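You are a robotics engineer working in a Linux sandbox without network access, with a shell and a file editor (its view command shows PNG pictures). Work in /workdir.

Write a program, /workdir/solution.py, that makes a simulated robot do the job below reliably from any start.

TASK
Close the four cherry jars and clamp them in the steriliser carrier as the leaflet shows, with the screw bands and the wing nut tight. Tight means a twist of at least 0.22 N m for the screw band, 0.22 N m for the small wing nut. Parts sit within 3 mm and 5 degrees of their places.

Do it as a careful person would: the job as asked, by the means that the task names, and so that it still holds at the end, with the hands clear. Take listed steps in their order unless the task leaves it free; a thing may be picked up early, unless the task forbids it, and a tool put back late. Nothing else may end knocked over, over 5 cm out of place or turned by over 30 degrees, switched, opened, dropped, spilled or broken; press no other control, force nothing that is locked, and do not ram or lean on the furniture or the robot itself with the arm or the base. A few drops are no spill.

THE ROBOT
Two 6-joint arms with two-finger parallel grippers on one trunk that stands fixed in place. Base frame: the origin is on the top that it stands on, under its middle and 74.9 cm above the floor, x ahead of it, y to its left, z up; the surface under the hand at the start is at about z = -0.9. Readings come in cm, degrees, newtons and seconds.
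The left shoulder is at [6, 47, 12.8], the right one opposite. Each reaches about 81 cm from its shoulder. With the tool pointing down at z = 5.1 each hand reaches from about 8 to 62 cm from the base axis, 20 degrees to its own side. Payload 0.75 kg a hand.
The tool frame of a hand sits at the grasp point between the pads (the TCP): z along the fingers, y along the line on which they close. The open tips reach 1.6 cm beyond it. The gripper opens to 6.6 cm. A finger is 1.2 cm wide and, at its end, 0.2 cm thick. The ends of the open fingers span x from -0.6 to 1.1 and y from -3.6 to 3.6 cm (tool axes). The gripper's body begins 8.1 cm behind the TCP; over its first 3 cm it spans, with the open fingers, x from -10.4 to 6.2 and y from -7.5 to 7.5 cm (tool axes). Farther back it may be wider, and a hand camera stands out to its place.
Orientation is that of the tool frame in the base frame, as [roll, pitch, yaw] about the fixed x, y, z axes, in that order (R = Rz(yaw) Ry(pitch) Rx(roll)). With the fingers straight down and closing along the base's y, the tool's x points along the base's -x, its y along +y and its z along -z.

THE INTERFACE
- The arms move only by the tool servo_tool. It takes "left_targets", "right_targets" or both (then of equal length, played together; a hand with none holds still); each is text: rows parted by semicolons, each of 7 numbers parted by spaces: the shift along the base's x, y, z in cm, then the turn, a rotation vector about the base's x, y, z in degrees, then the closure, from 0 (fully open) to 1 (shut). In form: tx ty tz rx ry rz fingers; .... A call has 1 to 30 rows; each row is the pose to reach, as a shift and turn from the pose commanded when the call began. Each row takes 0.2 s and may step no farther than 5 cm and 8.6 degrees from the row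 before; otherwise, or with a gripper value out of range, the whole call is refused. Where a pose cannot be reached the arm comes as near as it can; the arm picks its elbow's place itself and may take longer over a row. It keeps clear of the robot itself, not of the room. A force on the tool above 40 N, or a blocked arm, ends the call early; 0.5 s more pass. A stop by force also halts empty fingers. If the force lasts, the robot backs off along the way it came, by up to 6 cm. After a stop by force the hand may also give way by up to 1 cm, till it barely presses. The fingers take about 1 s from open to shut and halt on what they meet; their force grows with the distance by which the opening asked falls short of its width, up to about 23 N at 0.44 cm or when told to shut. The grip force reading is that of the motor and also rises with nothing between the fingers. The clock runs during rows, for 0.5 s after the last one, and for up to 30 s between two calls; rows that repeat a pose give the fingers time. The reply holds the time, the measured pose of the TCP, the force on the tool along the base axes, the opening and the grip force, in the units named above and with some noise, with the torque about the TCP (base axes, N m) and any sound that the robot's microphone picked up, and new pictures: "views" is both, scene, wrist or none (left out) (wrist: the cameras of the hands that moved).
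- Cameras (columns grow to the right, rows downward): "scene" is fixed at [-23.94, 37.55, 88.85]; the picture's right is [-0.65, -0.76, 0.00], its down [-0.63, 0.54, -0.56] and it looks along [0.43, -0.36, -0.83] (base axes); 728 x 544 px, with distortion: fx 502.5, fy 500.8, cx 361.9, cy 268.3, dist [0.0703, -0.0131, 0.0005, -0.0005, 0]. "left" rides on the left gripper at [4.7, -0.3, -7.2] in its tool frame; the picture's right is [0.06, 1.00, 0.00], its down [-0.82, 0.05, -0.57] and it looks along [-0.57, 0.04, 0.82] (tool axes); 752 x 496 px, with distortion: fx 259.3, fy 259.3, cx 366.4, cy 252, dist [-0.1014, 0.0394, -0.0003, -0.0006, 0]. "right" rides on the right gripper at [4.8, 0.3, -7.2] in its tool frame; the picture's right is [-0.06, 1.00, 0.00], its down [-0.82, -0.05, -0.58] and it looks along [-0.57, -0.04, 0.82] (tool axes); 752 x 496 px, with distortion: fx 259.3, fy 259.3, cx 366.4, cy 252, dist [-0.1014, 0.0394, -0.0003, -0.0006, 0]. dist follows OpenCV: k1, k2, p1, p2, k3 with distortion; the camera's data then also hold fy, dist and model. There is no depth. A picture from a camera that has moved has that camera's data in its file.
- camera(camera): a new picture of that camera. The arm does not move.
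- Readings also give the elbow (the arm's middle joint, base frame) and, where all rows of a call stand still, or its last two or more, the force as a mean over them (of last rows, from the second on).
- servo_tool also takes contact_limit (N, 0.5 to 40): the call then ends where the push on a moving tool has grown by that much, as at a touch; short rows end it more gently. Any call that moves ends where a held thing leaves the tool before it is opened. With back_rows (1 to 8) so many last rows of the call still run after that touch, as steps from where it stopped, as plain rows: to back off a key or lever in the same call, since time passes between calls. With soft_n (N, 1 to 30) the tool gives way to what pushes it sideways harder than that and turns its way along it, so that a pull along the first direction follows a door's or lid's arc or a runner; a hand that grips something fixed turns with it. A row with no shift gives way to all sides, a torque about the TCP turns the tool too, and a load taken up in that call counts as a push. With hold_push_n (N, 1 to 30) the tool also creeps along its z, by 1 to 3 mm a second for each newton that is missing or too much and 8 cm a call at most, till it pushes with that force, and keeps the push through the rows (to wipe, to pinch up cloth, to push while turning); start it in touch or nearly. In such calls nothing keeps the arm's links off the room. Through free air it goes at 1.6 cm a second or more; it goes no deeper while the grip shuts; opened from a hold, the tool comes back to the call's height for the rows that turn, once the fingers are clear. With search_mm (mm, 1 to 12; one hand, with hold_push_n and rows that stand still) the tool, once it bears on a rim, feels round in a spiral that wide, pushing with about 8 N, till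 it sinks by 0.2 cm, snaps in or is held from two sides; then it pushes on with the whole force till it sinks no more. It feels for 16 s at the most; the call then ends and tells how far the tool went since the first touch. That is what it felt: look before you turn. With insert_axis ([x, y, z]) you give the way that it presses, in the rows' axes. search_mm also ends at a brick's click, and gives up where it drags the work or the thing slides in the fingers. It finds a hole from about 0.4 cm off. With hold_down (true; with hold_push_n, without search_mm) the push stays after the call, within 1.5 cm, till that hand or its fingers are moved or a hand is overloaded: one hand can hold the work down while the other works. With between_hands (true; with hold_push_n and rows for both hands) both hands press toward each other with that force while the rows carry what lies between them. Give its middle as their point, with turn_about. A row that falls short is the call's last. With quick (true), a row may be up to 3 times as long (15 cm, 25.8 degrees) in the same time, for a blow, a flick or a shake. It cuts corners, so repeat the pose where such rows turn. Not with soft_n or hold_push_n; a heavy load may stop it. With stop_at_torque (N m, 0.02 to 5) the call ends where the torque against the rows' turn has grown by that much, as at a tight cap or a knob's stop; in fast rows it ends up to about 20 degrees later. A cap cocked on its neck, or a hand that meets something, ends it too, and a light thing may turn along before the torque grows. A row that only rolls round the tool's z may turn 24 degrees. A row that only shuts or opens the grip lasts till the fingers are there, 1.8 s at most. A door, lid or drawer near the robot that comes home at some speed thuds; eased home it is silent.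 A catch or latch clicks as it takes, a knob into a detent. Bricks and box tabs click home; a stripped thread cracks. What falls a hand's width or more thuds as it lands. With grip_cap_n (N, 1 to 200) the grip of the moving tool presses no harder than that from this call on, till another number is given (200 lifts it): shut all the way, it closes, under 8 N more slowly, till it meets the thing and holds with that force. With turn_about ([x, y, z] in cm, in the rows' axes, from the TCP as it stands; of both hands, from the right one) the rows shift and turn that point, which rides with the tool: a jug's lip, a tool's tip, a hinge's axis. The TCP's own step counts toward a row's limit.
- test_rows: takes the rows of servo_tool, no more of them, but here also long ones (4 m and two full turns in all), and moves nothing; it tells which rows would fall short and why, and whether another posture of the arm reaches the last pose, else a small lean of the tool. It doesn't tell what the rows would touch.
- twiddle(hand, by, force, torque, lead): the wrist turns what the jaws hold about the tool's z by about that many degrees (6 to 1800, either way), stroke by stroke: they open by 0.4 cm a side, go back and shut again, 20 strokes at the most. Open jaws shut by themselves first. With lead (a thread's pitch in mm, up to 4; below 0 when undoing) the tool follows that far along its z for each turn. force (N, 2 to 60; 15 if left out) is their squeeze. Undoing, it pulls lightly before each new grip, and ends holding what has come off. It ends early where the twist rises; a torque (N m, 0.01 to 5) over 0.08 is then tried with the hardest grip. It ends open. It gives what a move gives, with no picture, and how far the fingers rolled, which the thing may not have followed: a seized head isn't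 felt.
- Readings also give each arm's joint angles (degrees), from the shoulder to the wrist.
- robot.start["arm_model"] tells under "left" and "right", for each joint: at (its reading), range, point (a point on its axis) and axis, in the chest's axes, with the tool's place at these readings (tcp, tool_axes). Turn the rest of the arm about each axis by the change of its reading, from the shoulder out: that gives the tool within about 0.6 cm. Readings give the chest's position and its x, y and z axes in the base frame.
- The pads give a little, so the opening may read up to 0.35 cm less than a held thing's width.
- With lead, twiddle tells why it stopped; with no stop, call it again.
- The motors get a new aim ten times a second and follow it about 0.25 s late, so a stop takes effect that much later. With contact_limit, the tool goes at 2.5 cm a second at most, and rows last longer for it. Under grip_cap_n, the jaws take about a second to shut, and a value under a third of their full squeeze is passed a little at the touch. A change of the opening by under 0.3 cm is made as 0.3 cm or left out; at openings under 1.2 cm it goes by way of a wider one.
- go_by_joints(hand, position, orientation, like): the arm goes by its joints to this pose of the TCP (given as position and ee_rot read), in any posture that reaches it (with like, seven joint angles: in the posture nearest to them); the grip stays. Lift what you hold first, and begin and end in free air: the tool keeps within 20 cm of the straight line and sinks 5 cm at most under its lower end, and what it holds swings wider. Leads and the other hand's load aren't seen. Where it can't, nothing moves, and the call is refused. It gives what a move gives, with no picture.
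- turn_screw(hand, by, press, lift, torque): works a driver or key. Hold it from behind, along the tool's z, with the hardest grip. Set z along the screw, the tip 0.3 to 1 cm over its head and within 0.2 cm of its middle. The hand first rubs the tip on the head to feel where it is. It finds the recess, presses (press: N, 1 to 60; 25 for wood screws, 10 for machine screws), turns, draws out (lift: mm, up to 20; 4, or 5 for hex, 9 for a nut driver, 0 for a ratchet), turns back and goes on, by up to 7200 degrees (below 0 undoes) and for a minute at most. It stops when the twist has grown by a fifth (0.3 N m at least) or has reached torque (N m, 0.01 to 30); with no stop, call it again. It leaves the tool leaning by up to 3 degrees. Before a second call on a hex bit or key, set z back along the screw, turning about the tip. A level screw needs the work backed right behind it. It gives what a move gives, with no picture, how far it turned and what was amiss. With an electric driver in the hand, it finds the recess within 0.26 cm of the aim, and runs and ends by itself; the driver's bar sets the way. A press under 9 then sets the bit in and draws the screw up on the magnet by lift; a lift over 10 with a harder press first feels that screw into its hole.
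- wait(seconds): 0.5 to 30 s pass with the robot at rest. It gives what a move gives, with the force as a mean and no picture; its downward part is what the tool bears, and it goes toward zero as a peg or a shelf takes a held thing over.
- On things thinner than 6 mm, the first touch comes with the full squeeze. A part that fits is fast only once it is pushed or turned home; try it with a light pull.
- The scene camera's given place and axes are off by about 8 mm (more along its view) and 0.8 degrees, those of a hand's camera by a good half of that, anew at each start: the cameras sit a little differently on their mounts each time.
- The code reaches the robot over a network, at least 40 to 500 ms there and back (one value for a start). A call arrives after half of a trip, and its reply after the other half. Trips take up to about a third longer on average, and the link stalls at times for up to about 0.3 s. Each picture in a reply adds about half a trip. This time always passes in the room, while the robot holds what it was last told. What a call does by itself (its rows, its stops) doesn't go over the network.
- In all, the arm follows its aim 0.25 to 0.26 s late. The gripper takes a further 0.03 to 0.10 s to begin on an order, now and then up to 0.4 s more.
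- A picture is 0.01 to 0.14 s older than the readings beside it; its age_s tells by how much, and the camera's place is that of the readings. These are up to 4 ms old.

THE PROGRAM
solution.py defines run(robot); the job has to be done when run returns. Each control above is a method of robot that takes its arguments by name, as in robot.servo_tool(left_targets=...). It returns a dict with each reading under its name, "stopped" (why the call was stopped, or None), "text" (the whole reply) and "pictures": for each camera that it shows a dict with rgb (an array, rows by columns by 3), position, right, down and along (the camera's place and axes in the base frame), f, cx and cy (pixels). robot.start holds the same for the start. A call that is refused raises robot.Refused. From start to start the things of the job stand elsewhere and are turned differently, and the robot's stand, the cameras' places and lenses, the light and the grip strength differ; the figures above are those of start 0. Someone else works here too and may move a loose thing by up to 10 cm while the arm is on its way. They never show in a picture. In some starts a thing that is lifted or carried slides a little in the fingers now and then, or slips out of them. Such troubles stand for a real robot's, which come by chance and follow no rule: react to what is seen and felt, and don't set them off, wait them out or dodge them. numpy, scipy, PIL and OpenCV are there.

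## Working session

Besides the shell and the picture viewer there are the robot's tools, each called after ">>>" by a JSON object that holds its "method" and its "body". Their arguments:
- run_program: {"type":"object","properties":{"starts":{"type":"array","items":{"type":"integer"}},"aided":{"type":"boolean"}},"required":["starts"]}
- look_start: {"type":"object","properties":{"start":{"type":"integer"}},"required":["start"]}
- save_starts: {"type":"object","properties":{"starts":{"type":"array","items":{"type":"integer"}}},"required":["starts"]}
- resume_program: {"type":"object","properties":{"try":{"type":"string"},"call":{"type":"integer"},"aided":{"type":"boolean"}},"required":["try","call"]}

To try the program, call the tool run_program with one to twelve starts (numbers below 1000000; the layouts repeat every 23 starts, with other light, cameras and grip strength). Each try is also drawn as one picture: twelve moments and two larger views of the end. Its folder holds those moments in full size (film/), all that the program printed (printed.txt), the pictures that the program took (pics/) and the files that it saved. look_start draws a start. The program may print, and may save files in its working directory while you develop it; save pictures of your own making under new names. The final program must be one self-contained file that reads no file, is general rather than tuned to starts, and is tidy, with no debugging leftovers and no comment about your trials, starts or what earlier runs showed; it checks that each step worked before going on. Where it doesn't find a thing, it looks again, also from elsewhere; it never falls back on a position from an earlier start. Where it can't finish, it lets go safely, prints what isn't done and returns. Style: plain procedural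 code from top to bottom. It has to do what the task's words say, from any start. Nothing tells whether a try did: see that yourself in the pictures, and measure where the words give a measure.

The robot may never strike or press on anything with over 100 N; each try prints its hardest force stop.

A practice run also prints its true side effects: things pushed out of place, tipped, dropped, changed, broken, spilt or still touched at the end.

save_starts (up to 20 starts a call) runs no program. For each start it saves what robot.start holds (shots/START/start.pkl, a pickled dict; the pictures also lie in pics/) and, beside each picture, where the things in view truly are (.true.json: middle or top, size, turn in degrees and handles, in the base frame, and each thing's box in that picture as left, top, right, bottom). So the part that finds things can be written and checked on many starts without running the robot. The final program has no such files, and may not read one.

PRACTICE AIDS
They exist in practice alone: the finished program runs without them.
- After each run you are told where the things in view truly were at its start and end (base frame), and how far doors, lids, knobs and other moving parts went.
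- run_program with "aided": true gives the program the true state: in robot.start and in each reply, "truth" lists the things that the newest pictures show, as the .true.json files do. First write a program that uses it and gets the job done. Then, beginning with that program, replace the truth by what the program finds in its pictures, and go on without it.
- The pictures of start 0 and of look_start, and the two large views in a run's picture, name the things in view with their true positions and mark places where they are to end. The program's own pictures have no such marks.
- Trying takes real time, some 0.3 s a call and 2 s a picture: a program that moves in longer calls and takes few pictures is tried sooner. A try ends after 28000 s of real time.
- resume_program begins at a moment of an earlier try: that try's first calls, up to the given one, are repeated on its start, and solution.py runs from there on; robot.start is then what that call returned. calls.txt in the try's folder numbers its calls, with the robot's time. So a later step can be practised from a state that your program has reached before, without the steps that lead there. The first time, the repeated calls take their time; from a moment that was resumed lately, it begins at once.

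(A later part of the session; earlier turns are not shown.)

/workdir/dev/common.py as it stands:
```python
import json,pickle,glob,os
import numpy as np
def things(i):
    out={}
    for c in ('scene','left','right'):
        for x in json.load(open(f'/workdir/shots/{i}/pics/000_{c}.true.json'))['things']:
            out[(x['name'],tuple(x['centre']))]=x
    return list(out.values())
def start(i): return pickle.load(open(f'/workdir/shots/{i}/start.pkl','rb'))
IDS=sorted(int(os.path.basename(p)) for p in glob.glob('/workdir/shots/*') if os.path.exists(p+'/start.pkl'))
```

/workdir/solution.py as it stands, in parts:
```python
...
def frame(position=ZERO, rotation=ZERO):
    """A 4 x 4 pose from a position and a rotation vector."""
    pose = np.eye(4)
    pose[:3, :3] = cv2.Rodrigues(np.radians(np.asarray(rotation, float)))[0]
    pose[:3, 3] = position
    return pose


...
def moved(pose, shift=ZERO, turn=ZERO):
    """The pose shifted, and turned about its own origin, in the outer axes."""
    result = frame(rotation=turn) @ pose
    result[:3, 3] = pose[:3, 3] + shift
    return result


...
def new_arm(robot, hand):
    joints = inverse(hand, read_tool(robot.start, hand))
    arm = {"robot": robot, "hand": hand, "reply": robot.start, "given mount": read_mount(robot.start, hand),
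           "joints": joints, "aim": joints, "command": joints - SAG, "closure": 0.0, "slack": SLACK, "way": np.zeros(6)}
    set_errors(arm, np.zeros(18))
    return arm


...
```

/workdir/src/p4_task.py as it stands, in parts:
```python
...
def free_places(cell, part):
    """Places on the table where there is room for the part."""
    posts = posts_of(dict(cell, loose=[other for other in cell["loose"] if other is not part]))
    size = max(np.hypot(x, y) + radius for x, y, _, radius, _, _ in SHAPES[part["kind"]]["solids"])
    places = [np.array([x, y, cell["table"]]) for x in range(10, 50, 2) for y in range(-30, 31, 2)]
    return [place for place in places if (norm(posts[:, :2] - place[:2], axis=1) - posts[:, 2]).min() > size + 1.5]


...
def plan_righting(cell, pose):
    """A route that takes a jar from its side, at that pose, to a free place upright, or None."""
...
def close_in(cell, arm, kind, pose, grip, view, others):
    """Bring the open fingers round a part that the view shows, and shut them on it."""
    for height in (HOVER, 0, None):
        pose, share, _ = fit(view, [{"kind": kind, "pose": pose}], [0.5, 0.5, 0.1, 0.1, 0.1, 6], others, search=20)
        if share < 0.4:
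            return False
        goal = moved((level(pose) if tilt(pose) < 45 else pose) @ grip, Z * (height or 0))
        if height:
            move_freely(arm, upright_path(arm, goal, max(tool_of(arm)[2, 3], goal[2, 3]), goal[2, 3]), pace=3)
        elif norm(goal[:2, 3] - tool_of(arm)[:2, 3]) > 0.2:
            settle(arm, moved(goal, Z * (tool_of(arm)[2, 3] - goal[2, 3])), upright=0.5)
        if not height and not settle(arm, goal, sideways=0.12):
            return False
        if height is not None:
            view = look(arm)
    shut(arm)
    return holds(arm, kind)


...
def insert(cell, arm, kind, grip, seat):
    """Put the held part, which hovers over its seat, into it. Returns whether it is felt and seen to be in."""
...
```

```bash
cd /workdir && cat src/p2_vision.py
```

```text
# ---------------------------------------------------------------- the parts

# A finger's outline in the tool frame, with y counted from its pad.
FINGER = np.array([[-0.25, 0, 1.6], [0.8, 0, 1.6], [0.8, 0.2, 1.6], [1.9, 2.2, -3.4],
                   [2.15, 4.3, -4.0], [1.5, 4.3, -8.0], [-2.2, 0, -8.0]])
WELLS = [(4.2, 4.2), (-4.2, 4.2), (-4.2, -4.2), (4.2, -4.2)]


def spokes(corners, count):
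    """The lines along a chain of corners, repeated evenly round z."""
    chains = [apply(frame(rotation=Z * 360 * k / count), corners) for k in range(count)]
    return [line for chain in chains for line in zip(chain, chain[1:])]


# Each shape stands on its foot. Its edges are rings (x, y, radius, z, side that shows: 1 near,
# -1 far, 0 both), walls (radius, z from, z to) and lines; its solids are tubes (x, y, inner and
# outer radius, z from, z to). It is sought by its edges at one level, by its tone, or by both.
SHAPES = {
    "carrier": {
        "rings": [(0, 0, 9.725, 0.7, 0)] + [(x, y, r, 2.38, side) for x, y in WELLS for r, side in ((2.885, -1), (3.195, 1))],
        "walls": [(0.4, 3, 12.3)], "lines": [],
        "solids": [(0, 0, 0, 9.7, 0, 0.68), (0, 0, 0, 0.39, 0, 12.5)] + [(x, y, 2.89, 3.19, 0, 2.38) for x, y in WELLS],
        "level": 2.38, "yaws": range(0, 90, 4), "tone": "pale"},
    "jar": {
        "rings": [(0, 0, 2.8, 0.1, 1), (0, 0, 2.48, 5.66, 0), (0, 0, 2.15, 6.0, -1), (0, 0, 2.16, 7.2, 0), (0, 0, 2.5, 7.2, 0)],
        "walls": [(2.8, 0.5, 5.2)], "lines": [],
        "solids": [(0, 0, 0, 2.78, 0, 5.5), (0, 0, 2.2, 2.48, 7.1, 7.2)],
        "level": 3.0, "yaws": [0], "tone": "red"},
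    "stopper": {
        "rings": [(0, 0, 2.49, 1.18, -1), (0, 0, 2.49, 1.0, 1), (0, 0, 2.49, 0.8, 1), (0, 0, 1.66, 1.93, 0)],
        "walls": [], "lines": [],
        "solids": [(0, 0, 0, 2.48, 0.8, 1.18), (0, 0, 0, 1.6, 0, 1.9)],
        "level": 1.15, "yaws": [0], "tone": "pale"},
    "band": {
        "rings": [(0, 0, 2.9, 1.65, -1), (0, 0, 1.9, 1.65, 0), (0, 0, 2.9, 0, 1), (0, 0, 2.72, 0, -1)],
        "walls": [(2.9, 0.1, 1.5)], "lines": [],
        "solids": [(0, 0, 1.91, 2.89, 1.5, 1.65), (0, 0, 2.75, 2.89, 0, 1.65)],
        "level": 1.65, "yaws": [0], "tone": None},
    "cross": {
        "rings": [(0, 0, 1.205, 2.2, 0), (0, 0, 0.445, 2.2, 0)], "walls": [],
        "lines": spokes([(1.2, 1.08, 0.35), (7.2, 1.08, 0.35), (7.2, -1.08, 0.35), (1.2, -1.08, 0.35)], 4),
        "solids": [(0, 0, 0, 1.19, 0, 2.2)] + [(*direction(a)[:2] * r, 0, 1.06, 0, 0.34)
                                               for a in (0, 90, 180, 270) for r in (1.7, 2.8, 3.9, 5.0, 6.1)],
        "level": 0.35, "yaws": range(0, 90, 4), "tone": "pale"},
    "nut": {
        "rings": [(0, 0, 0.905, 1.4, -1), (0, 0, 0.905, 0, 1), (0, 0, 0.425, 1.4, 0)], "walls": [(0.905, 0.1, 1.4)],
        "lines": [line for y in (-0.26, 0.26) for line in spokes([(1.0, y, 1.33), (2.3, y, 1.75)], 2)],
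        "solids": [(0, 0, 0, 0.89, 0, 1.4)] + [(x, 0, 0, 0.25, 0.3, 1.3) for x in (-2.4, -2, -1.6, -1.2, 1.2, 1.6, 2, 2.4)],
        "level": 1.3, "yaws": range(0, 180, 10), "tone": "dark"},
    "leaflet": {
        "rings": [], "walls": [], "lines": spokes([(0, -20, 0), (0, 20, 0)], 1),
        "solids": [(x, y, 0, r, 0, top) for y in np.linspace(-20, 20, 21)
                   for x, r, top in ((1.2, 1.3, 5), (3.2, 1.5, 10), (5.2, 1.7, 17), (8.5, 2.5, 27), (15, 5, 27))],
        "level": 0.0, "yaws": range(-24, 25, 2), "tone": "pale"},
}


def edges_of(kind, eye):
    """Points and tangents along the edges of a shape, as an eye in the shape's frame sees them."""
    shape = SHAPES[kind]
    points, tangents, lines = [], [], list(shape["lines"])
    for x, y, radius, z, side in shape["rings"]:
        outward = direction(np.linspace(0, 360, int(24 + 12 * radius), endpoint=False))
        ring = outward * radius + (x, y, z)
        shows = ((eye - ring) * outward).sum(1) * side >= 0
        points.append(ring[shows])
        tangents.append(np.cross(Z, outward[shows]))
    for radius, low, high in shape["walls"]:
        if norm(eye[:2]) > radius:
            for side in (-1, 1):
                foot = radius * direction(bearing(eye) + side * np.degrees(np.arccos(radius / norm(eye[:2]))))
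                lines.append((foot + low * Z, foot + high * Z))
    for start, end in lines:
        run = np.linspace(start, end, int(norm(end - start) / 0.25) + 3)[1:-1]
        points.append(run)
        tangents.append(np.tile((end - start) / norm(end - start), (len(run), 1)))
    return np.vstack(points), np.vstack(tangents)


def hidden(points, eye, parts):
    """Which points are covered, for that eye, by the solids of the parts."""
    covered = np.zeros(len(points), bool)
    for part in parts:
        inward = inv(part["pose"])
        sight = apply(inward, eye) - apply(inward, points) + 1e-9
        start = apply(inward, points) + 0.08 * sight / norm(sight, axis=1, keepdims=True)
        for x, y, inner, outer, low, high in SHAPES[part["kind"]]["solids"]:
            enter, leave = np.clip(np.sort((np.array([[low], [high]]) - start[:, 2]) / sight[:, 2], axis=0), 0, 1)
            offset, across = start[:, :2] - (x, y), sight[:, :2]
            closest = np.clip(-(offset * across).sum(1) / (across ** 2).sum(1), enter, leave)
            radii = norm(offset + np.array([enter, closest, leave])[..., None] * across, axis=2)
            covered |= (leave > enter) & (radii[1] < outer) & (radii.max(0) > inner)
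    return covered


# ---------------------------------------------------------------- measuring in pictures

def make_view(arm, reply):
    picture = reply["pictures"][arm["hand"]]
    return {"arm": arm, "lens": {key: picture[key] for key in ("f", "fy", "cx", "cy", "dist")},
            "image": cv2.GaussianBlur(picture["rgb"].astype(np.float32), (0, 0), 0.6),
            "joints": inverse(arm["hand"], read_tool(reply, arm["hand"])),
            "opening": reply[arm["hand"] + "_grip_width"]}


def camera_of(view):
    return true_tool(view["arm"], view["joints"]) @ view["arm"]["mount"]


def project(view, camera, points):
    lens = view["lens"]
    local = apply(inv(camera), points)
    depth = np.maximum(local[..., 2], 0.05)
    x, y = local[..., 0] / depth, local[..., 1] / depth
    k1, k2, p1, p2, k3 = lens["dist"]
    r2 = np.minimum(x * x + y * y, 4.5)
    scale = 1 + r2 * (k1 + r2 * (k2 + r2 * k3))
    return np.stack([lens["cx"] + lens["f"] * (x * scale + 2 * p1 * x * y + p2 * (r2 + 2 * x * x)),
                     lens["cy"] + lens["fy"] * (y * scale + 2 * p2 * x * y + p1 * (r2 + 2 * y * y))], -1)


def sample(image, pixels, how=cv2.INTER_LINEAR):
    pixels = np.clip(pixels, -1e4, 1e4).astype(np.float32)
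    return cv2.remap(image, pixels[..., 0], pixels[..., 1], how, borderMode=cv2.BORDER_REPLICATE)


def clear_of_fingers(view):
    """A mask of the pixels that show neither a finger nor the picture's border."""
    mask = np.zeros(view["image"].shape[:2], np.uint8)
    mask[4:-4, 4:-4] = 1
    for side in (-1, 1):
        corners = (FINGER + Y * view["opening"] / 2) * (1, side, 1)
        outline = np.vstack([np.linspace(a, b, 6) for a, b in zip(corners, np.roll(corners, -1, 0))])
        polygon = [np.clip(project(view, view["arm"]["mount"], outline), -1e4, 1e4).round().astype(np.int32)]
        cv2.fillPoly(mask, polygon, 0)
        cv2.polylines(mask, polygon, True, 0, 9)
    return mask


def visible_edges(view, parts, others=()):
    """The parts' edge points that show in a view, with their pixels and the edges' normals there."""
    camera = camera_of(view)
    points, ahead = [], []
    for part in parts:
        edge, tangents = edges_of(part["kind"], apply(inv(part["pose"]), camera[:3, 3]))
        points.append(apply(part["pose"], edge))
        ahead.append(apply(part["pose"], edge + 0.01 * tangents))
    points = np.vstack(points)
    pixels = project(view, camera, points)
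    normals = (project(view, camera, np.vstack(ahead)) - pixels)[:, ::-1] * (1, -1)
    normals /= norm(normals, axis=1, keepdims=True) + 1e-12
    shows = sample(clear_of_fingers(view), pixels[None], cv2.INTER_NEAREST)[0] > 0
    shows &= ~hidden(points, camera[:3, 3], [*parts, *others])
    return points[shows], pixels[shows], normals[shows]


def seek_edges(view, pixels, normals, reach):
    """How far along each normal the likeliest edge lies, in pixels, and how clear it is (0 to 1)."""
    steps = np.arange(-reach - 1.5, reach + 1.51, 0.5)
    line = pixels[:, None] + steps[:, None] * normals[:, None]
    along = normals[:, None, ::-1] * (1, -1)
    profile = np.mean([sample(view["image"], line + k * along, cv2.INTER_CUBIC) for k in (-1.5, 0, 1.5)], 0)
    slope = np.sqrt(((profile[:, 2:] - profile[:, :-2]) ** 2).mean(2))
    before, here, after, steps = slope[:, :-2], slope[:, 1:-1], slope[:, 2:], steps[2:-2]
    peak = (here >= before) & (here > after) & (here > 2.0)
    best = np.arange(len(pixels)), (peak * np.sqrt(here) * np.exp(-1.4 * (steps / reach) ** 2)).argmax(1)
    fine = 0.25 * (before - after)[best] / np.minimum((before + after - 2 * here)[best], -1e-6)
    return (steps[best[1]] + fine) * peak[best], np.minimum(here[best] / 10, 1) * peak[best]


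def best_shift(view, pixels, normals, search):
    """The shift of the whole outline, in pixels, that lays it on the most edges."""
    shifts = np.mgrid[-search:search + 1, -search:search + 1].reshape(2, -1).T
    across, along = (sample(cv2.Scharr(view["image"], -1, *order) / 32, shifts[:, None] + pixels)
                     for order in ((1, 0), (0, 1)))
    slope = ((across + 1j * along) * (normals @ (1, -1j))[:, None])
    match = (slope ** 2).real.mean(2) / ((abs(slope) ** 2).mean(2) + 3.0 ** 2)
    return shifts[(match.mean(1) - 0.1 * (norm(shifts, axis=1) / search) ** 2).argmax()]


def fit(view, parts, spread, others=(), search=12, reaches=(5, 4, 3, 2, 2), axes=np.eye(3)):
    """Move the parts as one onto their edges in a view.

    spread tells how far off the first part may be, in three shifts and turns along the axes. Returns
    that part's pose, the share of the edges that was found, and the fit's information matrix.
    """
    start = parts[0]["pose"]
    pose, camera = start, camera_of(view)
    axes = np.kron(np.eye(2), axes)
    prior = axes @ np.diag(np.asarray(spread, float) ** -2) @ axes.T
    for turn, reach in enumerate(reaches):
        placed = [dict(part, pose=pose @ inv(start) @ part["pose"]) for part in parts]
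        points, pixels, normals = visible_edges(view, placed, others)
        if len(points) < 12:
            return start, 0.0, prior
        if turn == 0:
            offsets, clarity = normals @ best_shift(view, pixels, normals, search), 0.05
        else:
            offsets, clarity = seek_edges(view, pixels, normals, reach)
        rates = ((project(view, camera, points[:, None] + 0.01 * np.eye(3)) - pixels[:, None]) * normals[:, None]).sum(2) / 0.01
        rates = np.c_[rates, np.radians(np.cross(points - pose[:3, 3], rates))]
        step = np.zeros(6)
        for width in reach * np.array([1, 0.6, 0.4, 0.3, 0.25]):
            weighted = rates.T * clarity / (1 + ((offsets - rates @ step) / width) ** 2)
            information = weighted @ rates + prior
            step = np.linalg.solve(information, weighted @ offsets - prior @ difference(pose, start))
        pose = moved(pose, step[:3], step[3:])
    return pose, np.mean((clarity > 0.3) & (abs(offsets - rates @ step) < 1)), information


def best_fit(view, kind, guesses, spread, others=(), favour=0.0, **options):
    """The pose and share of the best fit of one part from several guesses, the first of them favoured."""
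    fits = [fit(view, [{"kind": kind, "pose": guess}], spread, others, **options)[:2] for guess in guesses]
    best = max(fits, key=lambda result: result[1])
    return best if best[1] > fits[0][1] + favour else fits[0]


# ---------------------------------------------------------------- finding parts on the table

CELL = 0.2


def table_map(views, low, high, height):
    """The views seen from straight above at one height: a grid, its edge directions and its tones."""
    xs, ys = np.meshgrid(np.arange(low[0], high[0], CELL), np.arange(low[1], high[1], CELL))
    grid = np.stack([xs, ys, np.full_like(xs, height)], -1)
    total, sums = np.full(xs.shape, 0.06), 0
    for view in views:
        camera = camera_of(view)
        pixels = project(view, camera, grid)
        shows = cv2.erode(sample(clear_of_fingers(view), pixels, cv2.INTER_NEAREST), np.ones((3, 3)))
        weight = shows * ((camera[2, 3] - height) / norm(grid - camera[:3, 3], axis=2)) ** 4
        flat = np.log(cv2.GaussianBlur(sample(view["image"], pixels), (0, 0), 0.7) + 10)
        slope = (cv2.Scharr(flat, -1, 1, 0) + 1j * cv2.Scharr(flat, -1, 0, 1)) / 32
        edge = (slope ** 2).mean(2) / ((abs(slope) ** 2).mean(2) + 0.035 ** 2)
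        red, green, blue = np.moveaxis(flat - view["arm"]["wood"], 2, 0)
        pale = np.clip((blue - red - 0.1) / 0.2, 0, 1)
        crimson = np.clip((red - green - 0.1) / 0.2, 0, 1)
        dark = np.clip((-red - 0.1) / 0.5, 0, 1) * np.clip((blue - red) / 0.2, 0, 1)
        sums = sums + weight * np.array([edge, pale, crimson, dark])
        total += weight
    return grid, dict(zip(("edge", "pale", "red", "dark"), sums / total))


def spot(kind, views, low, high, table):
    """Likely poses of a kind of part on the table between two corners, as (score, pose), best first."""
    shape = SHAPES[kind]
    grid, maps = table_map(views, low, high, table + shape["level"])
    sides = [edges_of(kind, 1e3 * (Z + 0.1 * side * X)) for side in (-1, 1)]
    points, tangents = np.concatenate(sides, axis=1)
    level = abs(points[:, 2] - shape["level"]) < 0.5
    level &= abs(tangents[:, 2]) < 0.5
    half = int((abs(points[:, :2]).max() + 2.4) / CELL)
    cells = np.dstack(np.meshgrid(*[np.arange(-half, half + 1) * CELL] * 2))
    yaws = np.array(shape["yaws"])
    scores = []
    for yaw in yaws:
        turn = frame(rotation=Z * yaw)
        outline, body = np.zeros(cells.shape[:2], complex), np.zeros(cells.shape[:2], np.uint8)
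        column, row, _ = (apply(turn, points[level]) / CELL + half).round().astype(int).T
        np.add.at(outline, (row, column), -(apply(turn, tangents[level]) @ (1, 1j, 0)) ** 2 / max(level.sum(), 1))
        for x, y, inner, outer, _, _ in shape["solids"]:
            radius = norm(cells - apply(turn, (x, y, 0))[:2], axis=2)
            body |= (radius >= inner) & (radius <= outer)
        gap = cv2.distanceTransform(1 - body, cv2.DIST_L2, 3) * CELL
        around = (gap > 0.6) & (gap < 2.3)
        patterns = {"edge": outline, shape["tone"]: body / body.sum() - around / around.sum()}
        cues = [correlate(maps[name], pattern, "same", "fft").real for name, pattern in patterns.items() if name and pattern.any()]
        scores.append(np.maximum(cues, 0).prod(0) ** (1 / len(cues)))
    score, yaw = np.max(scores, 0), yaws[np.argmax(scores, 0)]
    peaks = np.argwhere((score >= cv2.dilate(score, np.ones((35, 35)))) & (score > 0.1))
    found = [(score[r, c], frame((*grid[r, c, :2], table), Z * yaw[r, c])) for r, c in peaks]
    return sorted(found, key=lambda entry: -entry[0])


def turned_over(kind, pose):
    """The pose of a part that stands on its head in the same place."""
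    return pose @ frame(Z * max(solid[5] for solid in SHAPES[kind]["solids"]), X * 180)


def upside_down(view, kind, pose):
    """Whether a stopper shows its orange rubber ring, or a band its hole at the bottom."""
    if kind == "stopper":
        rings = direction(np.arange(0, 360, 10))[:, None] * [[2.3], [1.0]] + 1.25 * Z
        colours = np.log(sample(view["image"], project(view, camera_of(view), apply(pose, rings))) + 10)
        rim, middle = np.median(colours @ (1, 0, -1), 0)
        return rim > middle + 0.4
    upright, inverted = (fit(view, [{"kind": kind, "pose": guess}], [0.2, 0.2, 0.2, 0.5, 0.5, 0.5])[1]
                         for guess in (pose, turned_over(kind, pose)))
    return inverted > upright + 0.08


# ---------------------------------------------------------------- calibration on the empty carrier

# How far off an arm may be: its six joint zeros, the pose of its base and that of its camera.
ARM_SPREAD = np.array([0.8, 0.3, 0.3, 3.0, 1.5, 2.5, 0.4, 0.4, 0.15, 0.35, 0.35, 0.3, 0.3, 0.3, 0.8, 0.35, 0.3, 0.45])


def note_wood(arm, views):
    """Remember the colour of the table as this arm's camera shows it."""
    arm["wood"] = np.log(np.median([view["image"][:200:4, ::4] for view in views], (0, 1, 2)) + 10)


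def set_errors(arm, errors):
    shoulder = frame(SHOULDER[arm["hand"]])
    arm["errors"], arm["offsets"] = errors, errors[:6]
    arm["base"] = shoulder @ frame(errors[6:9], errors[9:12]) @ inv(shoulder)
    arm["mount"] = arm["given mount"] @ frame(errors[12:15], errors[15:])


def solve_errors(arms, sightings, carrier):
    """Set the arms' errors so that all sightings agree on one level carrier, and return its pose."""
    def misfit(values):
        for arm, errors in zip(arms, values[4:].reshape(-1, 18)):
            set_errors(arm, errors * ARM_SPREAD)
        pose = moved(carrier, values[:3], Z * values[3])
        return np.concatenate([values[4:]] + [root @ difference(camera @ inv(camera_of(view)) @ pose, seen)
                                              for view, camera, seen, root in sightings])

    start = np.concatenate([np.zeros(4)] + [arm["errors"] / ARM_SPREAD for arm in arms])
    values = least_squares(misfit, start, loss="soft_l1", f_scale=3, max_nfev=12).x
    misfit(values)
    return moved(carrier, values[:3], Z * values[3])


def sight_carrier(view, guesses, reaches):
    """Fit the empty carrier in a view from the first guess that works, or return None."""
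    for guess in guesses:
        part = {"kind": "carrier", "pose": guess}
        pose, share, information = fit(view, [part], [2, 2, 2, 4, 4, 10], reaches=reaches)
        if share > 0.7 and len(visible_edges(view, [dict(part, pose=pose)])[0]) > 130:
            blurred = inv(inv(information) + np.diag([0.02] * 3 + [0.06] * 3) ** 2)
            return view, camera_of(view), pose, np.linalg.cholesky(blurred).T
    return None


def nearest_turn(pose, like, period):
    """The pose turned about its z by whole periods to come nearest to another."""
    return pose @ frame(rotation=Z * period * round(difference(like, pose)[5] / period))


def calibrate(arms, views, carrier):
    """Work out the errors of both arms from views of the carrier. Returns its pose, or None."""
    for arm in arms:
        sightings = []
        for view in [view for view in views if view["arm"] is arm and view.get("aimed")] * 2:
            if any(view is sighting[0] for sighting in sightings):
                continue
            centre = carrier[:3, 3]
            guesses = (nearest_turn(pose, carrier, 90) for rise in (0, 1.2, -1.2, 2.4, -2.4)
                       for _, pose in spot("carrier", [view], centre - 18, centre + 18, centre[2] + rise)[:1])
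            if sighting := sight_carrier(view, guesses, (10, 10, 8, 6, 4, 3, 2)):
                sightings.append(sighting)
                carrier = solve_errors([arm], sightings, carrier)
        arm["carrier"] = carrier
    for _ in range(2):
        sightings = [sighting for view in views if (sighting := sight_carrier(view, [view["arm"]["carrier"]], (4, 4, 3, 2)))]
        if any(sum(view["arm"] is arm for view, *_ in sightings) < 4 or abs(arm["errors"] / ARM_SPREAD).max() > 6 for arm in arms):
            return None
        carrier = solve_errors(arms, sightings, carrier)
        for arm in arms:
            arm["carrier"] = carrier
    return carrier
```

```bash
cd /workdir && cat src/p1_geometry.py; cat dev/build.sh; cat dev/x_flip.py; ls dev; sed -n 300,312p src/p4_task.py
```

```text
"""Close four cherry jars and clamp them in the steriliser carrier. Units: cm, degrees, newtons."""
import cv2
import numpy as np
from numpy.linalg import inv, norm
from scipy.optimize import least_squares, linear_sum_assignment
from scipy.signal import correlate
from scipy.spatial.transform import Rotation

X, Y, Z = np.eye(3)
ZERO = np.zeros(3)

# The robot.
SIDE = {"left": 1, "right": -1}
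SHOULDER = {"left": np.array([6, 47, 12.8]), "right": np.array([6, -47, 12.8])}
MAST = np.array([-1, 0, 0])
UPPER_ARM, FOREARM, HAND = 30.594, 30.0, 20.0
LINKS = ((Z, 0), (Y, UPPER_ARM), (Y, FOREARM), (Z, 0), (Y, HAND), (Z, 0))


# ---------------------------------------------------------------- frames and arm kinematics

def frame(position=ZERO, rotation=ZERO):
    """A 4 x 4 pose from a position and a rotation vector."""
    pose = np.eye(4)
    pose[:3, :3] = cv2.Rodrigues(np.radians(np.asarray(rotation, float)))[0]
    pose[:3, 3] = position
    return pose


def apply(pose, points):
    return np.asarray(points) @ pose[:3, :3].T + pose[:3, 3]


def difference(pose, base):
    """The shift and turn, in the outer axes, that lead from base to pose."""
    turn = Rotation.from_matrix(pose[:3, :3] @ base[:3, :3].T).as_rotvec(degrees=True)
    return np.r_[pose[:3, 3] - base[:3, 3], turn]


def moved(pose, shift=ZERO, turn=ZERO):
    """The pose shifted, and turned about its own origin, in the outer axes."""
    result = frame(rotation=turn) @ pose
    result[:3, 3] = pose[:3, 3] + shift
    return result


def wrap(angle, period=360):
    return (angle + period / 2) % period - period / 2


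def bearing(vector):
    return np.degrees(np.arctan2(vector[1], vector[0]))


def direction(angle):
    angle = np.radians(angle)
    return np.stack([np.cos(angle), np.sin(angle), 0 * angle], -1)


def forward(hand, joints):
    pose = frame(SHOULDER[hand])
    for (axis, length), angle in zip(LINKS, joints):
        pose = pose @ frame(rotation=axis * angle)
        pose[:3, 3] += length * pose[:3, 2]
    return pose


def inverse(hand, pose):
    """Joint angles for a tool pose, elbow up; beyond its reach the arm comes out stretched."""
    wrist = pose[:3, 3] - HAND * pose[:3, 2] - SHOULDER[hand]
    elbow = np.arccos(min((wrist @ wrist - UPPER_ARM ** 2 - FOREARM ** 2) / (2 * UPPER_ARM * FOREARM), 1))
    shoulder = (np.arctan2(norm(wrist[:2]), wrist[2])
                - np.arctan2(FOREARM * np.sin(elbow), UPPER_ARM + FOREARM * np.cos(elbow)))
    swing = np.arctan2(wrist[1], wrist[0])
    rest = Rotation.from_euler("ZY", [swing, shoulder + elbow]).inv() * Rotation.from_matrix(pose[:3, :3])
    return np.degrees(np.r_[swing, shoulder, elbow, rest.as_euler("ZYZ")])


def tool_pose(position, heading, along=-Z):
    """A tool pose with the fingers along a direction and the camera looking toward a heading."""
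    axis = np.cross(-Z, along)
    lean = np.degrees(np.arctan2(norm(axis), -along[2]))
    return frame(position, axis * lean / max(norm(axis), 1e-9)) @ frame(rotation=Z * heading) @ frame(rotation=Y * 180)


def true_tool(arm, joints):
    """Where the tool really is at these read joint angles."""
    return arm["base"] @ forward(arm["hand"], joints + arm["offsets"])


def joints_for(arm, pose):
    """The read joint angles at which the tool really is at this pose."""
    return inverse(arm["hand"], inv(arm["base"]) @ pose) - arm["offsets"]


def read_tool(reply, hand):
    return frame(reply[hand + "_position"],
                 Rotation.from_euler("xyz", reply[hand + "_ee_rot"], degrees=True).as_rotvec(degrees=True))


def read_mount(reply, hand):
    """The hand camera's given pose in the tool frame."""
    picture = reply["pictures"][hand]
    axes = Rotation.from_matrix(np.array([picture["right"], picture["down"], picture["along"]]).T)
    return inv(read_tool(reply, hand)) @ frame(picture["position"], axes.as_rotvec(degrees=True))
#!/bin/bash
# build.sh [clean | RESUME-tuple] [extra python]
cd /workdir
if [ "$1" = clean ]; then cat src/p[1-4]*.py > solution.py
else (cat src/p[1-4]*.py dev/harness.py; echo "RESUME = ${1:-None}"; echo "$2") > solution.py; fi
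python3 -m py_compile solution.py && python3 -c "exec(open('solution.py').read())"
def upside_down(*a): return True
def fit_all(cell, kind):
    if kind != "jar": return
    spots = {}
    for rnd in range(2):
        for kind in ("stopper", "band"):
            parts = [p for p in cell["loose"] if p["kind"] == kind]
            part = parts[-1] if rnd == 0 else min(parts + [spots[kind]], key=lambda p: abs(norm(p["pose"][:2, 3] - spots[kind]["pose"][:2, 3]) - 1))
            route = max((plan_route(cell, part, cell["carrier"] @ s) for s in SEATS[kind]), key=lambda r: r["merit"])
            say("FLIP", route["way"], part["pose"][:2, 3])
            pick(cell, route)
            spots[kind] = cell["loose"][-1]
        if rnd == 0: survey(cell)
a.txt
arms_true.pkl
b.txt
ba.py
ba2.py
ba_004_start0.pkl
ba_012_start0.pkl
ba_012_start1.pkl
ba_012_start2.pkl
ba_012_start3.pkl
ba_012_start4.pkl
ba_012_start6.pkl
ba_012_start7.pkl
ba_012_start8.pkl
build.sh
common.py
det0.pkl
det1.pkl
e1.py
e2.py
e3.py
e4.py
e5.py
e6.py
e7.py
e8.py
ed.py
fin.py
harness.py
inhand.pkl
jarobs.pkl
js.py
km.py
km2.py
lib0.py
lib1.py
lib2.py
lib3.py
mont.py
off.py
sm.py
smoke.py
t1.py
t10.py
t11.py
t12.py
t13.py
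t14.py
t15.py
t16.py
t17.py
t18.py
t19.py
t2.py
t20.py
t21.py
t22.py
t23.py
t24.py
t25.py
t26.py
t3.py
t30.py
t31.py
t32.py
t33.py
t34.py
t35.py
t36.py
t37.py
t38.py
t39.py
t4.py
t40.py
t41.py
t42.py
t43.py
t44.py
t45.py
t46.py
t47.py
t48.py
t5.py
t6.py
t7.py
t8.py
t9.py
tr.sh
tt.py
vis0.py
x1.py
x2.py
x3.py
x4.py
x5.py
x_flip.py
    above, below = tool_of(arm), moved(tool_of(arm), Z * (depth - 0.65 - bias[2]))
    for offset, following in zip(offsets, np.roll(offsets, -1, 0)):
        move(arm, [joints_for(arm, below) + wrist_nudge(arm, foot, offset - bias)], pace=0.3)
        miss = miss_of(arm, goal, foot)
        if miss[2] < rim - max(0.2 - hang / 2, 0.08) or arm["halted"]:
            return not arm["halted"]
        bias, rim = bias + 0.6 * (miss - offset), max(rim, min(miss[2], depth + 0.25))
        move(arm, [joints_for(arm, above) + wrist_nudge(arm, foot, following - bias)], pace=1)
    return False


def lower(arm, goal, foot):
    """Lower the held part in short steps and press it home. Returns how far above the goal it stays."""
```

```bash
cd /workdir && cat dev/harness.py; grep -n -A4 '"stopper": {' src_029/p2_vision.py; grep -n -A5 '"band": {' src_029/p2_vision.py; cat dev/smoke.py | head -80; cat dev/sm.py; cat dev/fin.py
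```

```text
# ================= development harness =================
import pickle, sys, time, traceback, copy
np.set_printoptions(precision=2, suppress=True, linewidth=220, legacy='1.25')
DEV = dict(n=0, fits=[], truth={}, out=None, cell=None, clock=0, views={})
def say(*a): print(DEV['n'], 't%.0f' % DEV['clock'], *a, file=DEV['out'], flush=True)
def stack(): return '>'.join([f.name for f in traceback.extract_stack() if f.name in OWN and f.name not in ('run','fit_all','play','move','move_freely','fit','install','head_for','relax')][-3:])
def strip(arm): return {k: v for k, v in arm.items() if k not in ('robot', 'reply')}
class Tap:
    def __init__(s, r): s.r = r; s.start = r.start; s.Refused = r.Refused
    def test_rows(s, **k): DEV['n'] += 1; return s.r.test_rows(**k)
    def servo_tool(s, **k):
        r = s.r.servo_tool(**k); DEV['n'] += 1; DEV['clock'] = r['clock']; h = 'left' if 'left_targets' in k else 'right'; c = DEV['cell']
        arm = [a for a in c['arms'] if a['hand'] == h][0]; q = inverse(h, read_tool(r, h)); T = true_tool(arm, q)
        C = DEV.setdefault('C', {}).setdefault(h, read_tool(s.start, h)); row = np.array(k[h + '_targets'].split(';')[-1].split(), float); C = DEV['C'][h] = moved(C, row[:3], row[3:6])
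        DEV.setdefault('log', []).append((DEV['n'], h, stack(), q, inverse(h, C), np.r_[r[h + '_wrist_force'], r[h + '_wrist_torque']], row))
        ex = {a: b for a, b in r.items() if not any(x in a for x in ('position','ee_rot','wrist_','grip_width','finger_force','joint','elbow','chest','clock','text','pictures','truth','stopped','mean force','arm_model','so far'))}
        say('  .', h[0], stack(), k[h + '_targets'].count(';') + 1, T[:3, 3] - Z * c['table'], 'tl', np.degrees(T[:2, 2]).round(1), 'q5 %.1f' % q[5], 'F', r[h + '_wrist_force'], 'Tz', r[h + '_wrist_torque'][2], 'w', r[h + '_grip_width'], r[h + '_finger_force'], r['stopped'] or '', ex or '')
        if r['stopped'] and 'torque' not in r['stopped'] or ex: say('!!', stack(), r['stopped'], ex)
        if r['pictures']: DEV['truth'] = r.get('truth', []); DEV['rgb'] = r['pictures'][h]['rgb']
        return r
OWN = {k for k, v in list(globals().items()) if getattr(v, '__code__', None) and v.__globals__ is globals()} - {'say', 'stack'}
def tap(name, after):
    f = globals()[name]
    def g(*a, **k):
        t = time.process_time(); r = f(*a, **k); DEV['dt'] = time.process_time() - t; after(r, *a, **k); return r
    globals()[name] = g
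def after_view(v, arm, reply):
    v['n'] = DEV['n']; v['truth'] = DEV['truth']
    DEV['views'][v['n']] = dict({k: x for k, x in v.items() if k not in ('image', 'arm')}, hand=arm['hand'], png=cv2.imencode('.png', DEV['rgb'])[1])
def after_fit(r, view, parts, spread, others=(), **k):
    if 'sight_carrier' in stack() or 'best_fit' in stack(): return
    kind = parts[0]['kind']; t = [t for t in view['truth'] if kind in t['name']]; s = ''
    if t:
        t = min(t, key=lambda t: norm(t['centre'] - r[0][:3, 3])); s = 'TRUE %s %s yaw %s tilt %s' % (t['centre'][:2], t['foot_top_z'][0], t['yaw'], t['tilt'])
    say(' fit', stack(), kind, r[0][:3, 3], 'yaw %.0f' % bearing(r[0][:, 0]), 'd', difference(r[0], parts[0]['pose']), 'share %.2f' % r[1], s)
    DEV['fits'].append(dict(n=view['n'], parts=copy.deepcopy(parts), spread=spread, others=copy.deepcopy(list(others)), k=k, pose=r[0], share=r[1], where=stack()))
def snapshot(cell):
    DEV.setdefault('cells', {})[DEV['n']] = copy.deepcopy(dict(cell, arms=[strip(a) for a in cell['arms']]))
def after_route(r, cell, kind, seats):
    snapshot(cell); rt = r[2]
    say('ROUTE', kind, r[0]['pose'][:2, 3], 'merit %.2f' % rt['merit'], 'cpu %.1f' % DEV['dt'], *([rt['arm']['hand'], 'to', rt['to'][:2, 3], 'lean %.0f' % np.degrees(np.arccos(-rt['grip'][2, 2].clip(-1, 1)))] + [rt['arm']['slack']] if 'arm' in rt else []))
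tap('play', lambda *a, **k: snapshot(DEV['cell'])); tap('move_freely', lambda *a, **k: snapshot(DEV['cell']))
tap('best_fit', lambda r, view, kind, guesses, spread, others=(), favour=0, **k: after_fit(r, view, [dict(kind=kind, pose=guesses[0])], spread, others, **k)); tap('sits_on', lambda r, kind, seen, seat: r or say('!! askew', stack(), difference(seen, seat))); tap('plan_righting', lambda r, cell, pose: say('RIGHTING', pose[:3, 3], r and (r['way'], r['merit'], r['to'][:2, 3])))
tap('make_view', after_view); tap('fit', after_fit); tap('choose_route', after_route)
tap('list_parts', lambda r, cell, views: say('PARTS cpu %.1f' % DEV['dt'], [(p['kind'], *p['pose'][:2, 3].round(1).tolist()) for p in cell['loose']]))
tap('calibrate', lambda r, arms, *a: say('CAL cpu %.1f' % DEV['dt'], None if r is None else r[:3, 3], *[a['errors'].round(1) for a in arms]))
for nm in ('pick', 'insert', 'lower', 'tighten', 'dab', 'run_down'): tap(nm, lambda r, *a, nm=nm, **k: say(nm.upper(), "%.2f" % r if isinstance(r, float) else r))
tap('inspect', lambda r, cell, arm, kind, seat, *a: say('INSPECT', kind, None if r is None else (r[:3, 3], difference(r, seat))))
tap('settle', lambda r, *a, **k: r or say('!! settle failed', stack()))
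real_run, real_bearings, real_fit_all = run, get_bearings, fit_all
def get_bearings(cell):
    DEV['cell'] = cell
    if not RESUME: return real_bearings(cell)
    cs = pickle.load(open('/workdir/runs/%s/dev.pkl' % RESUME[0], 'rb'))['cells']; old = cs[max(n for n in cs if n <= RESUME[1])]; DEV['n'] = RESUME[1]
    for a, b in zip(cell['arms'], old.pop('arms')): a.update({k: v for k, v in b.items() if RESUME[1] in cs or k not in ('aim', 'joints', 'closure', 'command')})
    cell.update(old)
def run(robot):
    DEV['out'] = open('trace.txt', 'w'); t = Tap(robot)
    if RESUME: t.start = dict(robot.start, pictures=pickle.load(open('/workdir/shots/0/start.pkl', 'rb'))['pictures'])
    try: real_run(t)
    except BaseException: say(traceback.format_exc()); print(traceback.format_exc()[-600:])
    finally:
        snapshot(DEV['cell']); pickle.dump({k: DEV[k] for k in ('fits', 'views', 'cells', 'log')}, open('dev.pkl', 'wb'))
30:    "stopper": {
31-        "rings": [(0, 0, 2.49, 1.18, -1), (0, 0, 2.49, 1.05, 1)], "walls": [], "lines": [],
32-        "solids": [(0, 0, 0, 2.48, 0.6, 1.18), (0, 0, 0, 1.55, 0, 1.9)],
33-        "level": 1.15, "yaws": [0], "tone": "pale"},
34-    "band": {
34:    "band": {
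35-        "rings": [(0, 0, 2.9, 1.65, 0), (0, 0, 1.88, 1.65, 0), (0, 0, 2.9, 0, 1)], "walls": [(2.9, 0.1, 1.5)], "lines": [],
36-        "solids": [(0, 0, 1.89, 2.89, 1.5, 1.65), (0, 0, 2.6, 2.89, 0, 1.65)],
37-        "level": 1.65, "yaws": [0], "tone": "gold"},
38-    "cross": {
39-        "rings": [(0, 0, 1.205, 2.2, 0), (0, 0, 0.445, 2.2, 0)], "walls": [],
"""runs solution.py against an ideal arm with stubbed vision, to catch plain errors"""
import os,sys; os.chdir('/tmp'); sys.path.insert(0,'/workdir/dev')
from common import things,start
KIND={'small cherry jar':'jar','glass stopper':'stopper','hold-down cross':'cross','screw band':'band','small wing nut':'nut','steriliser carrier':'carrier','leaflet':'leaflet'}
src=open('/workdir/solution.py').read(); main,_,har=src.partition('# ================= development harness'); exec(main)
st=int(sys.argv[1]); th=things(st); z0=th[0]['foot_top_z'][0]; S={'kind':'jar'}; rng=np.random.default_rng(st); PF=float(sys.argv[2]) if len(sys.argv)>2 else 0
P=[(KIND[t['name']],frame([*t['centre'][:2],z0],Z*t['yaw'])) for t in th]; P=[(k,p@frame(rotation=Z*90)@frame(-9.65*X) if k=='leaflet' else p) for k,p in P]
def fit(view,parts,*a,**k): return parts[0]['pose'],float(rng.random()>PF),np.eye(6)
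def spot(kind,*a,**k): return [(.9,p) for k,p in P if k==kind]
def calibrate(arms,views,carrier): return carrier
def upside_down(*a): return False
THREADS['band']['home']=7.5; THREADS['nut']['home']=12.1
THREADS['band']['push']=THREADS['nut']['push']=(0,0)
_fa=fit_all
_pk=pick
def pick(cell,route): S['kind']=route['part']['kind']; return _pk(cell,route)
class R:
    Refused=ValueError
    def __init__(s): s.start=start(st); s.r=dict(s.start); s.T={h:read_tool(s.start,h) for h in SIDE}; s.n=0
    def test_rows(s,**k): return {}
    def servo_tool(s,**k):
        s.n+=1
        for h in SIDE:
            if h+'_targets' in k:
                rows=np.array([r.split() for r in k[h+'_targets'].split(';')],float); Ts=[s.T[h]]+[moved(s.T[h],r[:3],r[3:6]) for r in rows]
                for a,b in zip(Ts,Ts[1:]):
                    d=difference(a,b); assert norm(d[:3])<5 and norm(d[3:])<8.6,d
                s.T[h]=Ts[-1]; q=inverse(h,Ts[-1])+SAG; T=forward(h,np.clip(inverse(h,read_tool(s.r,h)),q-.6*SLACK,q+.6*SLACK)); c=rows[-1,6]
                s.r=dict(s.r,**{h+'_position':T[:3,3],h+'_ee_rot':Rotation.from_matrix(T[:3,:3]).as_euler('xyz',degrees=True),h+'_grip_width':max(6.6*(1-c),GRIPS[S['kind']]['widths'][0]),h+'_wrist_torque':[0,0,(.5 if rng.random()<.8 else 0)*c]},stopped=None,clock=s.r['clock']+.2*len(rows)+.6)
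        return s.r
if har: exec('#'+har)
r=R(); run(r); print(r.n,'calls',r.r['clock'])
"""compact event string per run: sm.py RUNPREFIX..."""
import sys,re,glob,os
for pre in sys.argv[1:]:
  for d in sorted(glob.glob(f'/workdir/runs/{pre}'+('' if 'start' in pre else '_*')),key=lambda d:int(d.split('start')[1])):
    out=[]; grip={}
    for l in open(d+'/trace.txt'):
        if 'so far' in l: continue
        w=l.split(); n=w[0] if w else ''
        m=re.search(r'\. (.) pick>rise .* w \S+ (\S+)',l)
        if m: grip[m[1]]=round(float(m[2]))
        if ' ROUTE ' in l: out.append('|'+w[3][0].upper()+(re.search(r'(left|right)',l)[1][0]+w[w.index('lean')+1] if 'lean' in w else 'RELAY'))
        elif 'RIGHTING' in l: out.append('righting@'+n)
        elif 'PICK False' in l: out.append('nopick@'+n)
        elif 'INSERT False' in l: out.append('noinsert@'+n)
        elif 'DAB False' in l: out.append('d')
        elif 'TIGHTEN' in l: out.append(w[3][2:] if w[3][0]=='0' and len(w[3])>2 else w[3])
        elif 'LOWER' in l and float(w[3])>=.3: out.append('low'+w[3])
        elif 'INSPECT' in l and 'None' in l: out.append('unseen@'+n)
        elif 'PARTS' in l and out: out.append('survey')
        elif 'Traceback' in l: out.append('CRASH')
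        elif '!!' in l: out.append(('SLIP' if 'left the tool' in l else 'askew' if 'askew' in l else 'reach' if 'out of reach' in l else 'settle' if 'settle failed' in l else 'FORCE' if 'force' in l else l.split('!!')[1].strip()[-40:])+'@'+n)
    print(os.path.basename(d),*grip.values(),' '.join(out).replace(' |','|')[:520])
import pickle,glob,sys,numpy as np
for d in sorted(glob.glob('/workdir/runs/%s_*'%sys.argv[1]),key=lambda d:int(d.split('start')[1])):
    D=pickle.load(open(d+'/dev.pkl','rb')); ns=sorted(D['views']); tr=D['views'][ns[-1]]['truth']
    c0=[t for n in ns for t in D['views'][n]['truth'] if 'carrier' in t['name']][0]
    c=[t for t in tr if 'carrier' in t['name']]
    if not c: continue
    c=c[0]; a=np.radians(c['yaw']); R=np.array([[np.cos(a),np.sin(a)],[-np.sin(a),np.cos(a)]]); o=[]
    for k in ('jar','stopper','band','cross','nut'):
        e=[]
        for t in tr:
            p=R@(np.array(t['centre'][:2])-c['centre'][:2])
            if k in t['name'] and np.hypot(*p)<9: e.append((np.hypot(*(abs(p)-4.2*(k not in('cross','nut')))),t['centre'][2]-c['foot_top_z'][0],t['tilt'],(t['yaw']-c['yaw'])%90-45))
        if e: e=np.array(e); o.append('%s%d %.2f z%.1f-%.1f t%d'%(k[0],len(e),e[:,0].max(),e[:,1].min(),e[:,1].max(),e[:,2].max())+(' yaw %d'%e[0,3] if k=='cross' else ''))
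    print(d.split('_')[-1],'car moved %.1f %d|'%(np.hypot(*(np.array(c['centre'])-c0['centre'])[:2]),c['yaw']-c0['yaw']),' | '.join(o))
```

```bash
cd /workdir && sed -i 's/        if share < 0.4:\n            return False//' src/p4_task.py && python3 - <<'E'
p='/workdir/src/p4_task.py'; s=open(p).read()
s=s.replace("""others, search=20)
        if share < 0.4:
            return False
        goal = moved(""","""others, search=20)
        if share < 0.33:
            return False
        goal = moved(""")
open(p,'w').write(s)
E
cp solution.py /tmp/sol_030.py; dev/build.sh clean && cd dev && cat > t50.py <<'E'
import os,sys,time; sys.path.insert(0,'/workdir/dev')
from common import things,start
KIND={'small cherry jar':'jar','glass stopper':'stopper','hold-down cross':'cross','screw band':'band','small wing nut':'nut','steriliser carrier':'carrier','leaflet':'leaflet'}
exec(''.join(open('/workdir/src/'+f).read() for f in sorted(os.listdir('/workdir/src')) if f.endswith('.py')))
np.set_printoptions(precision=1,suppress=True)
st=8; th=things(st); z0=th[0]['foot_top_z'][0]
P=[(KIND[t['name']],frame([*t['centre'][:2],z0],Z*t['yaw'])) for t in th]; P=[(k,p@frame(rotation=Z*90)@frame(-9.65*X) if k=='leaflet' else p) for k,p in P]
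class R: start=start(st)
cell=dict(arms=[new_arm(R,h) for h in('right','left')],table=z0,loose=[dict(kind=k,pose=p) for k,p in P if k not in('carrier','jar')],placed=[],carrier=[p for k,p in P if k=='carrier'][0],tried=[])
print([(k,p[:2,3]) for k,p in P])
fp=free_places(cell,dict(kind='jar'))
rng=np.random.default_rng(0)
for place in [np.array([15,33,z0])]+[fp[i] for i in rng.choice(len(fp),7)]:
    o=[]; t=time.time()
    for yaw in range(31,391,30):
        r=plan_righting(cell,frame(place,Z*yaw)@frame((-2.9,0,2.8),Y*90)); o.append('%s%d/%.1f'%(r['way'][1][0],r['way'][2],r['merit']) if r else '-')
    print(place,*o,'%.1fs'%((time.time()-t)/12))
E
OMP_NUM_THREADS=1 python3 t50.py; OMP_NUM_THREADS=1 python3 smoke.py 0 0.02
```

```text
[('jar', array([23.8, 46. ])), ('stopper', array([  9. , -13.1])), ('jar', array([24.6, 31.1])), ('stopper', array([ 25.8, -24. ])), ('jar', array([46.9,  0.6])), ('stopper', array([ 35.8, -21.2])), ('jar', array([17.9, 16.1])), ('stopper', array([  6.9, -22.2])), ('cross', array([40. , 26.4])), ('band', array([ 33.6, -38.5])), ('band', array([ 17.9, -33.3])), ('band', array([ 23.7, -15.4])), ('band', array([ 43.2, -10.9])), ('nut', array([ 4.6, 27.6])), ('carrier', array([27. , -0.7])), ('leaflet', array([61.1, -4.4]))]
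[15.  33.  -0.3] l-45/2.7 - - - - - l45/2.4 l-45/2.7 l-45/2.6 l55/2.5 l55/2.5 l-45/2.7 1.0s
[44.  16.  -0.3] l-45/2.7 l-45/2.7 l55/2.3 l45/2.3 l55/2.2 l-45/2.8 l-45/2.8 r-45/2.9 r-35/1.6 - - - 1.9s
[ 36.  -30.   -0.3] r55/2.5 r-45/2.7 r-45/2.5 r-45/2.7 r55/2.4 r-45/2.6 - r-45/2.6 r-45/2.6 r-45/2.2 r-45/2.7 r-45/2.7 2.1s
[26.  30.  -0.3] l-45/2.7 l-45/2.7 l-45/2.7 l55/2.4 - l-45/2.7 l-45/2.7 l-45/2.7 l-45/2.7 l55/2.5 l55/2.5 l-45/2.7 2.1s
[16.  12.  -0.3] l-45/2.7 l-45/2.7 l55/2.3 l55/2.3 l-45/2.7 l55/2.4 r-55/2.0 r-45/2.4 r-45/2.7 r-55/2.0 l55/2.4 l-45/2.5 2.4s
[ 18.  -26.   -0.3] r55/2.5 r45/2.3 l-45/2.7 r-45/2.7 r55/2.4 r-45/2.3 - - r-55/2.0 r-45/2.0 r-45/1.6 r-45/2.3 2.1s
[10.  14.  -0.3] l-45/2.7 l-45/2.7 - l-45/2.7 l-45/2.7 l55/2.4 - - - r-45/2.8 r-45/2.8 l-45/2.7 2.2s
[12.  -4.  -0.3] l-55/2.0 r55/2.4 - - - - - r-45/1.8 r55/2.3 r-45/2.6 r55/2.4 l-55/2.0 1.5s
Not done, as a jar could not be put in its place. Still to be fitted: 3 x jar, 4 x stopper, 4 x band, 1 x cross, 1 x nut
905 calls 1231.2000000000041
```

```bash
cd /workdir && dev/build.sh None && cd dev && OMP_NUM_THREADS=1 python3 smoke.py 0 0.0; grep -v '  \. ' /tmp/trace.txt | cut -c1-200 | head -40
```

```text
Not done, as a jar could not be put in its place. Still to be fitted: 3 x jar, 4 x stopper, 4 x band, 1 x cross, 1 x nut
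905 calls 1230.800000000004
50 t86 CAL cpu 0.0 [27.3  3.9 -0.9] [0. 0. 0. 0. 0. 0. 0. 0. 0. 0. 0. 0. 0. 0. 0. 0. 0. 0.] [0. 0. 0. 0. 0. 0. 0. 0. 0. 0. 0. 0. 0. 0. 0. 0. 0. 0.]
50 t86 PARTS cpu 0.0 [('leaflet', 62.5, 2.8), ('stopper', 9.7, 12.1), ('stopper', 51.5, -11.2), ('stopper', 36.0, -15.7), ('stopper', 28.6, -17.4), ('cross', 48.3, 14.6), ('jar', 27.0, 24.0), ('jar', 
50 t86 ROUTE jar [41.2 42.2] merit 2.98 cpu 1.6 left to [22.89  7.87] lean 0 [0.2  0.5  0.42 0.1  0.13 0.25]
52 t90  fit pick>pick>recognise jar [39.8 40.8 -0.9] yaw -3 d [0. 0. 0. 0. 0. 0.] share 1.00 
52 t90  fit pick>pick>close_in jar [39.8 40.8 -0.9] yaw -3 d [0. 0. 0. 0. 0. 0.] share 1.00 
54 t93  fit pick>pick>close_in jar [39.8 40.8 -0.9] yaw -3 d [0. 0. 0. 0. 0. 0.] share 1.00 
58 t97  fit pick>pick>close_in jar [39.8 40.8 -0.9] yaw -3 d [0. 0. 0. 0. 0. 0.] share 1.00 
61 t100 PICK True
63 t104  fit insert>look_at_held>in_hand jar [22.65  8.29  2.66] yaw -72 d [0. 0. 0. 0. 0. 0.] share 1.00 
63 t104  fit insert>look_at_held>find_assembly carrier [27.3  3.9 -0.9] yaw -87 d [0. 0. 0. 0. 0. 0.] share 1.00 
66 t108 DAB True
68 t111 LOWER -0.85
69 t112  fit insert>look_at_held>in_hand jar [22.78  8.25 -0.95] yaw -72 d [0. 0. 0. 0. 0. 0.] share 1.00 
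69 t112  fit insert>look_at_held>find_assembly carrier [27.3  3.9 -0.9] yaw -87 d [0. 0. 0. 0. 0. 0.] share 1.00 
69 t112 !! askew insert [-0.38 -0.09 -0.85 -0.3   1.33  0.12]
71 t115  fit insert>look_at_held>in_hand jar [22.81  8.18  2.93] yaw -72 d [0. 0. 0. 0. 0. 0.] share 1.00 
71 t115  fit insert>look_at_held>find_assembly carrier [27.3  3.9 -0.9] yaw -87 d [0. 0. 0. 0. 0. 0.] share 1.00 
73 t118 DAB True
75 t121 LOWER -1.23
76 t121  fit insert>look_at_held>in_hand jar [22.74  8.4  -1.33] yaw -72 d [0. 0. 0. 0. 0. 0.] share 1.00 
76 t121  fit insert>look_at_held>find_assembly carrier [27.3  3.9 -0.9] yaw -87 d [0. 0. 0. 0. 0. 0.] share 1.00 
76 t121 !! askew insert [-0.53 -0.12 -1.23 -0.46  1.91  0.12]
78 t124  fit insert>look_at_held>in_hand jar [22.76  8.37  2.79] yaw -72 d [0. 0. 0. 0. 0. 0.] share 1.00 
78 t124  fit insert>look_at_held>find_assembly carrier [27.3  3.9 -0.9] yaw -87 d [0. 0. 0. 0. 0. 0.] share 1.00 
80 t127 DAB True
82 t130 LOWER -1.26
83 t131  fit insert>look_at_held>in_hand jar [22.7   8.42 -1.36] yaw -72 d [0. 0. 0. 0. 0. 0.] share 1.00 
83 t131  fit insert>look_at_held>find_assembly carrier [27.3  3.9 -0.9] yaw -87 d [0. 0. 0. 0. 0. 0.] share 1.00 
83 t131 !! askew insert [-0.56 -0.15 -1.26 -0.55  1.97  0.09]
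85 t133  fit insert>look_at_held>in_hand jar [22.72  8.39  2.76] yaw -72 d [0. 0. 0. 0. 0. 0.] share 1.00 
85 t133  fit insert>look_at_held>find_assembly carrier [27.3  3.9 -0.9] yaw -87 d [0. 0. 0. 0. 0. 0.] share 1.00 
87 t136 DAB True
89 t139 LOWER -1.25
90 t140  fit insert>look_at_held>in_hand jar [22.61  8.36 -1.35] yaw -72 d [0. 0. 0. 0. 0. 0.] share 1.00 
90 t140  fit insert>look_at_held>find_assembly carrier [27.3  3.9 -0.9] yaw -87 d [0. 0. 0. 0. 0. 0.] share 1.00 
90 t140 !! askew insert [-0.5  -0.25 -1.25 -0.77  1.87  0.  ]
92 t142  fit insert>look_at_held>in_hand jar [22.62  8.33  2.75] yaw -72 d [0. 0. 0. 0. 0. 0.] share 1.00 
92 t142  fit insert>look_at_held>find_assembly carrier [27.3  3.9 -0.9] yaw -87 d [0. 0. 0. 0. 0. 0.] share 1.00 
94 t145 DAB True
96 t148 LOWER -1.25
```

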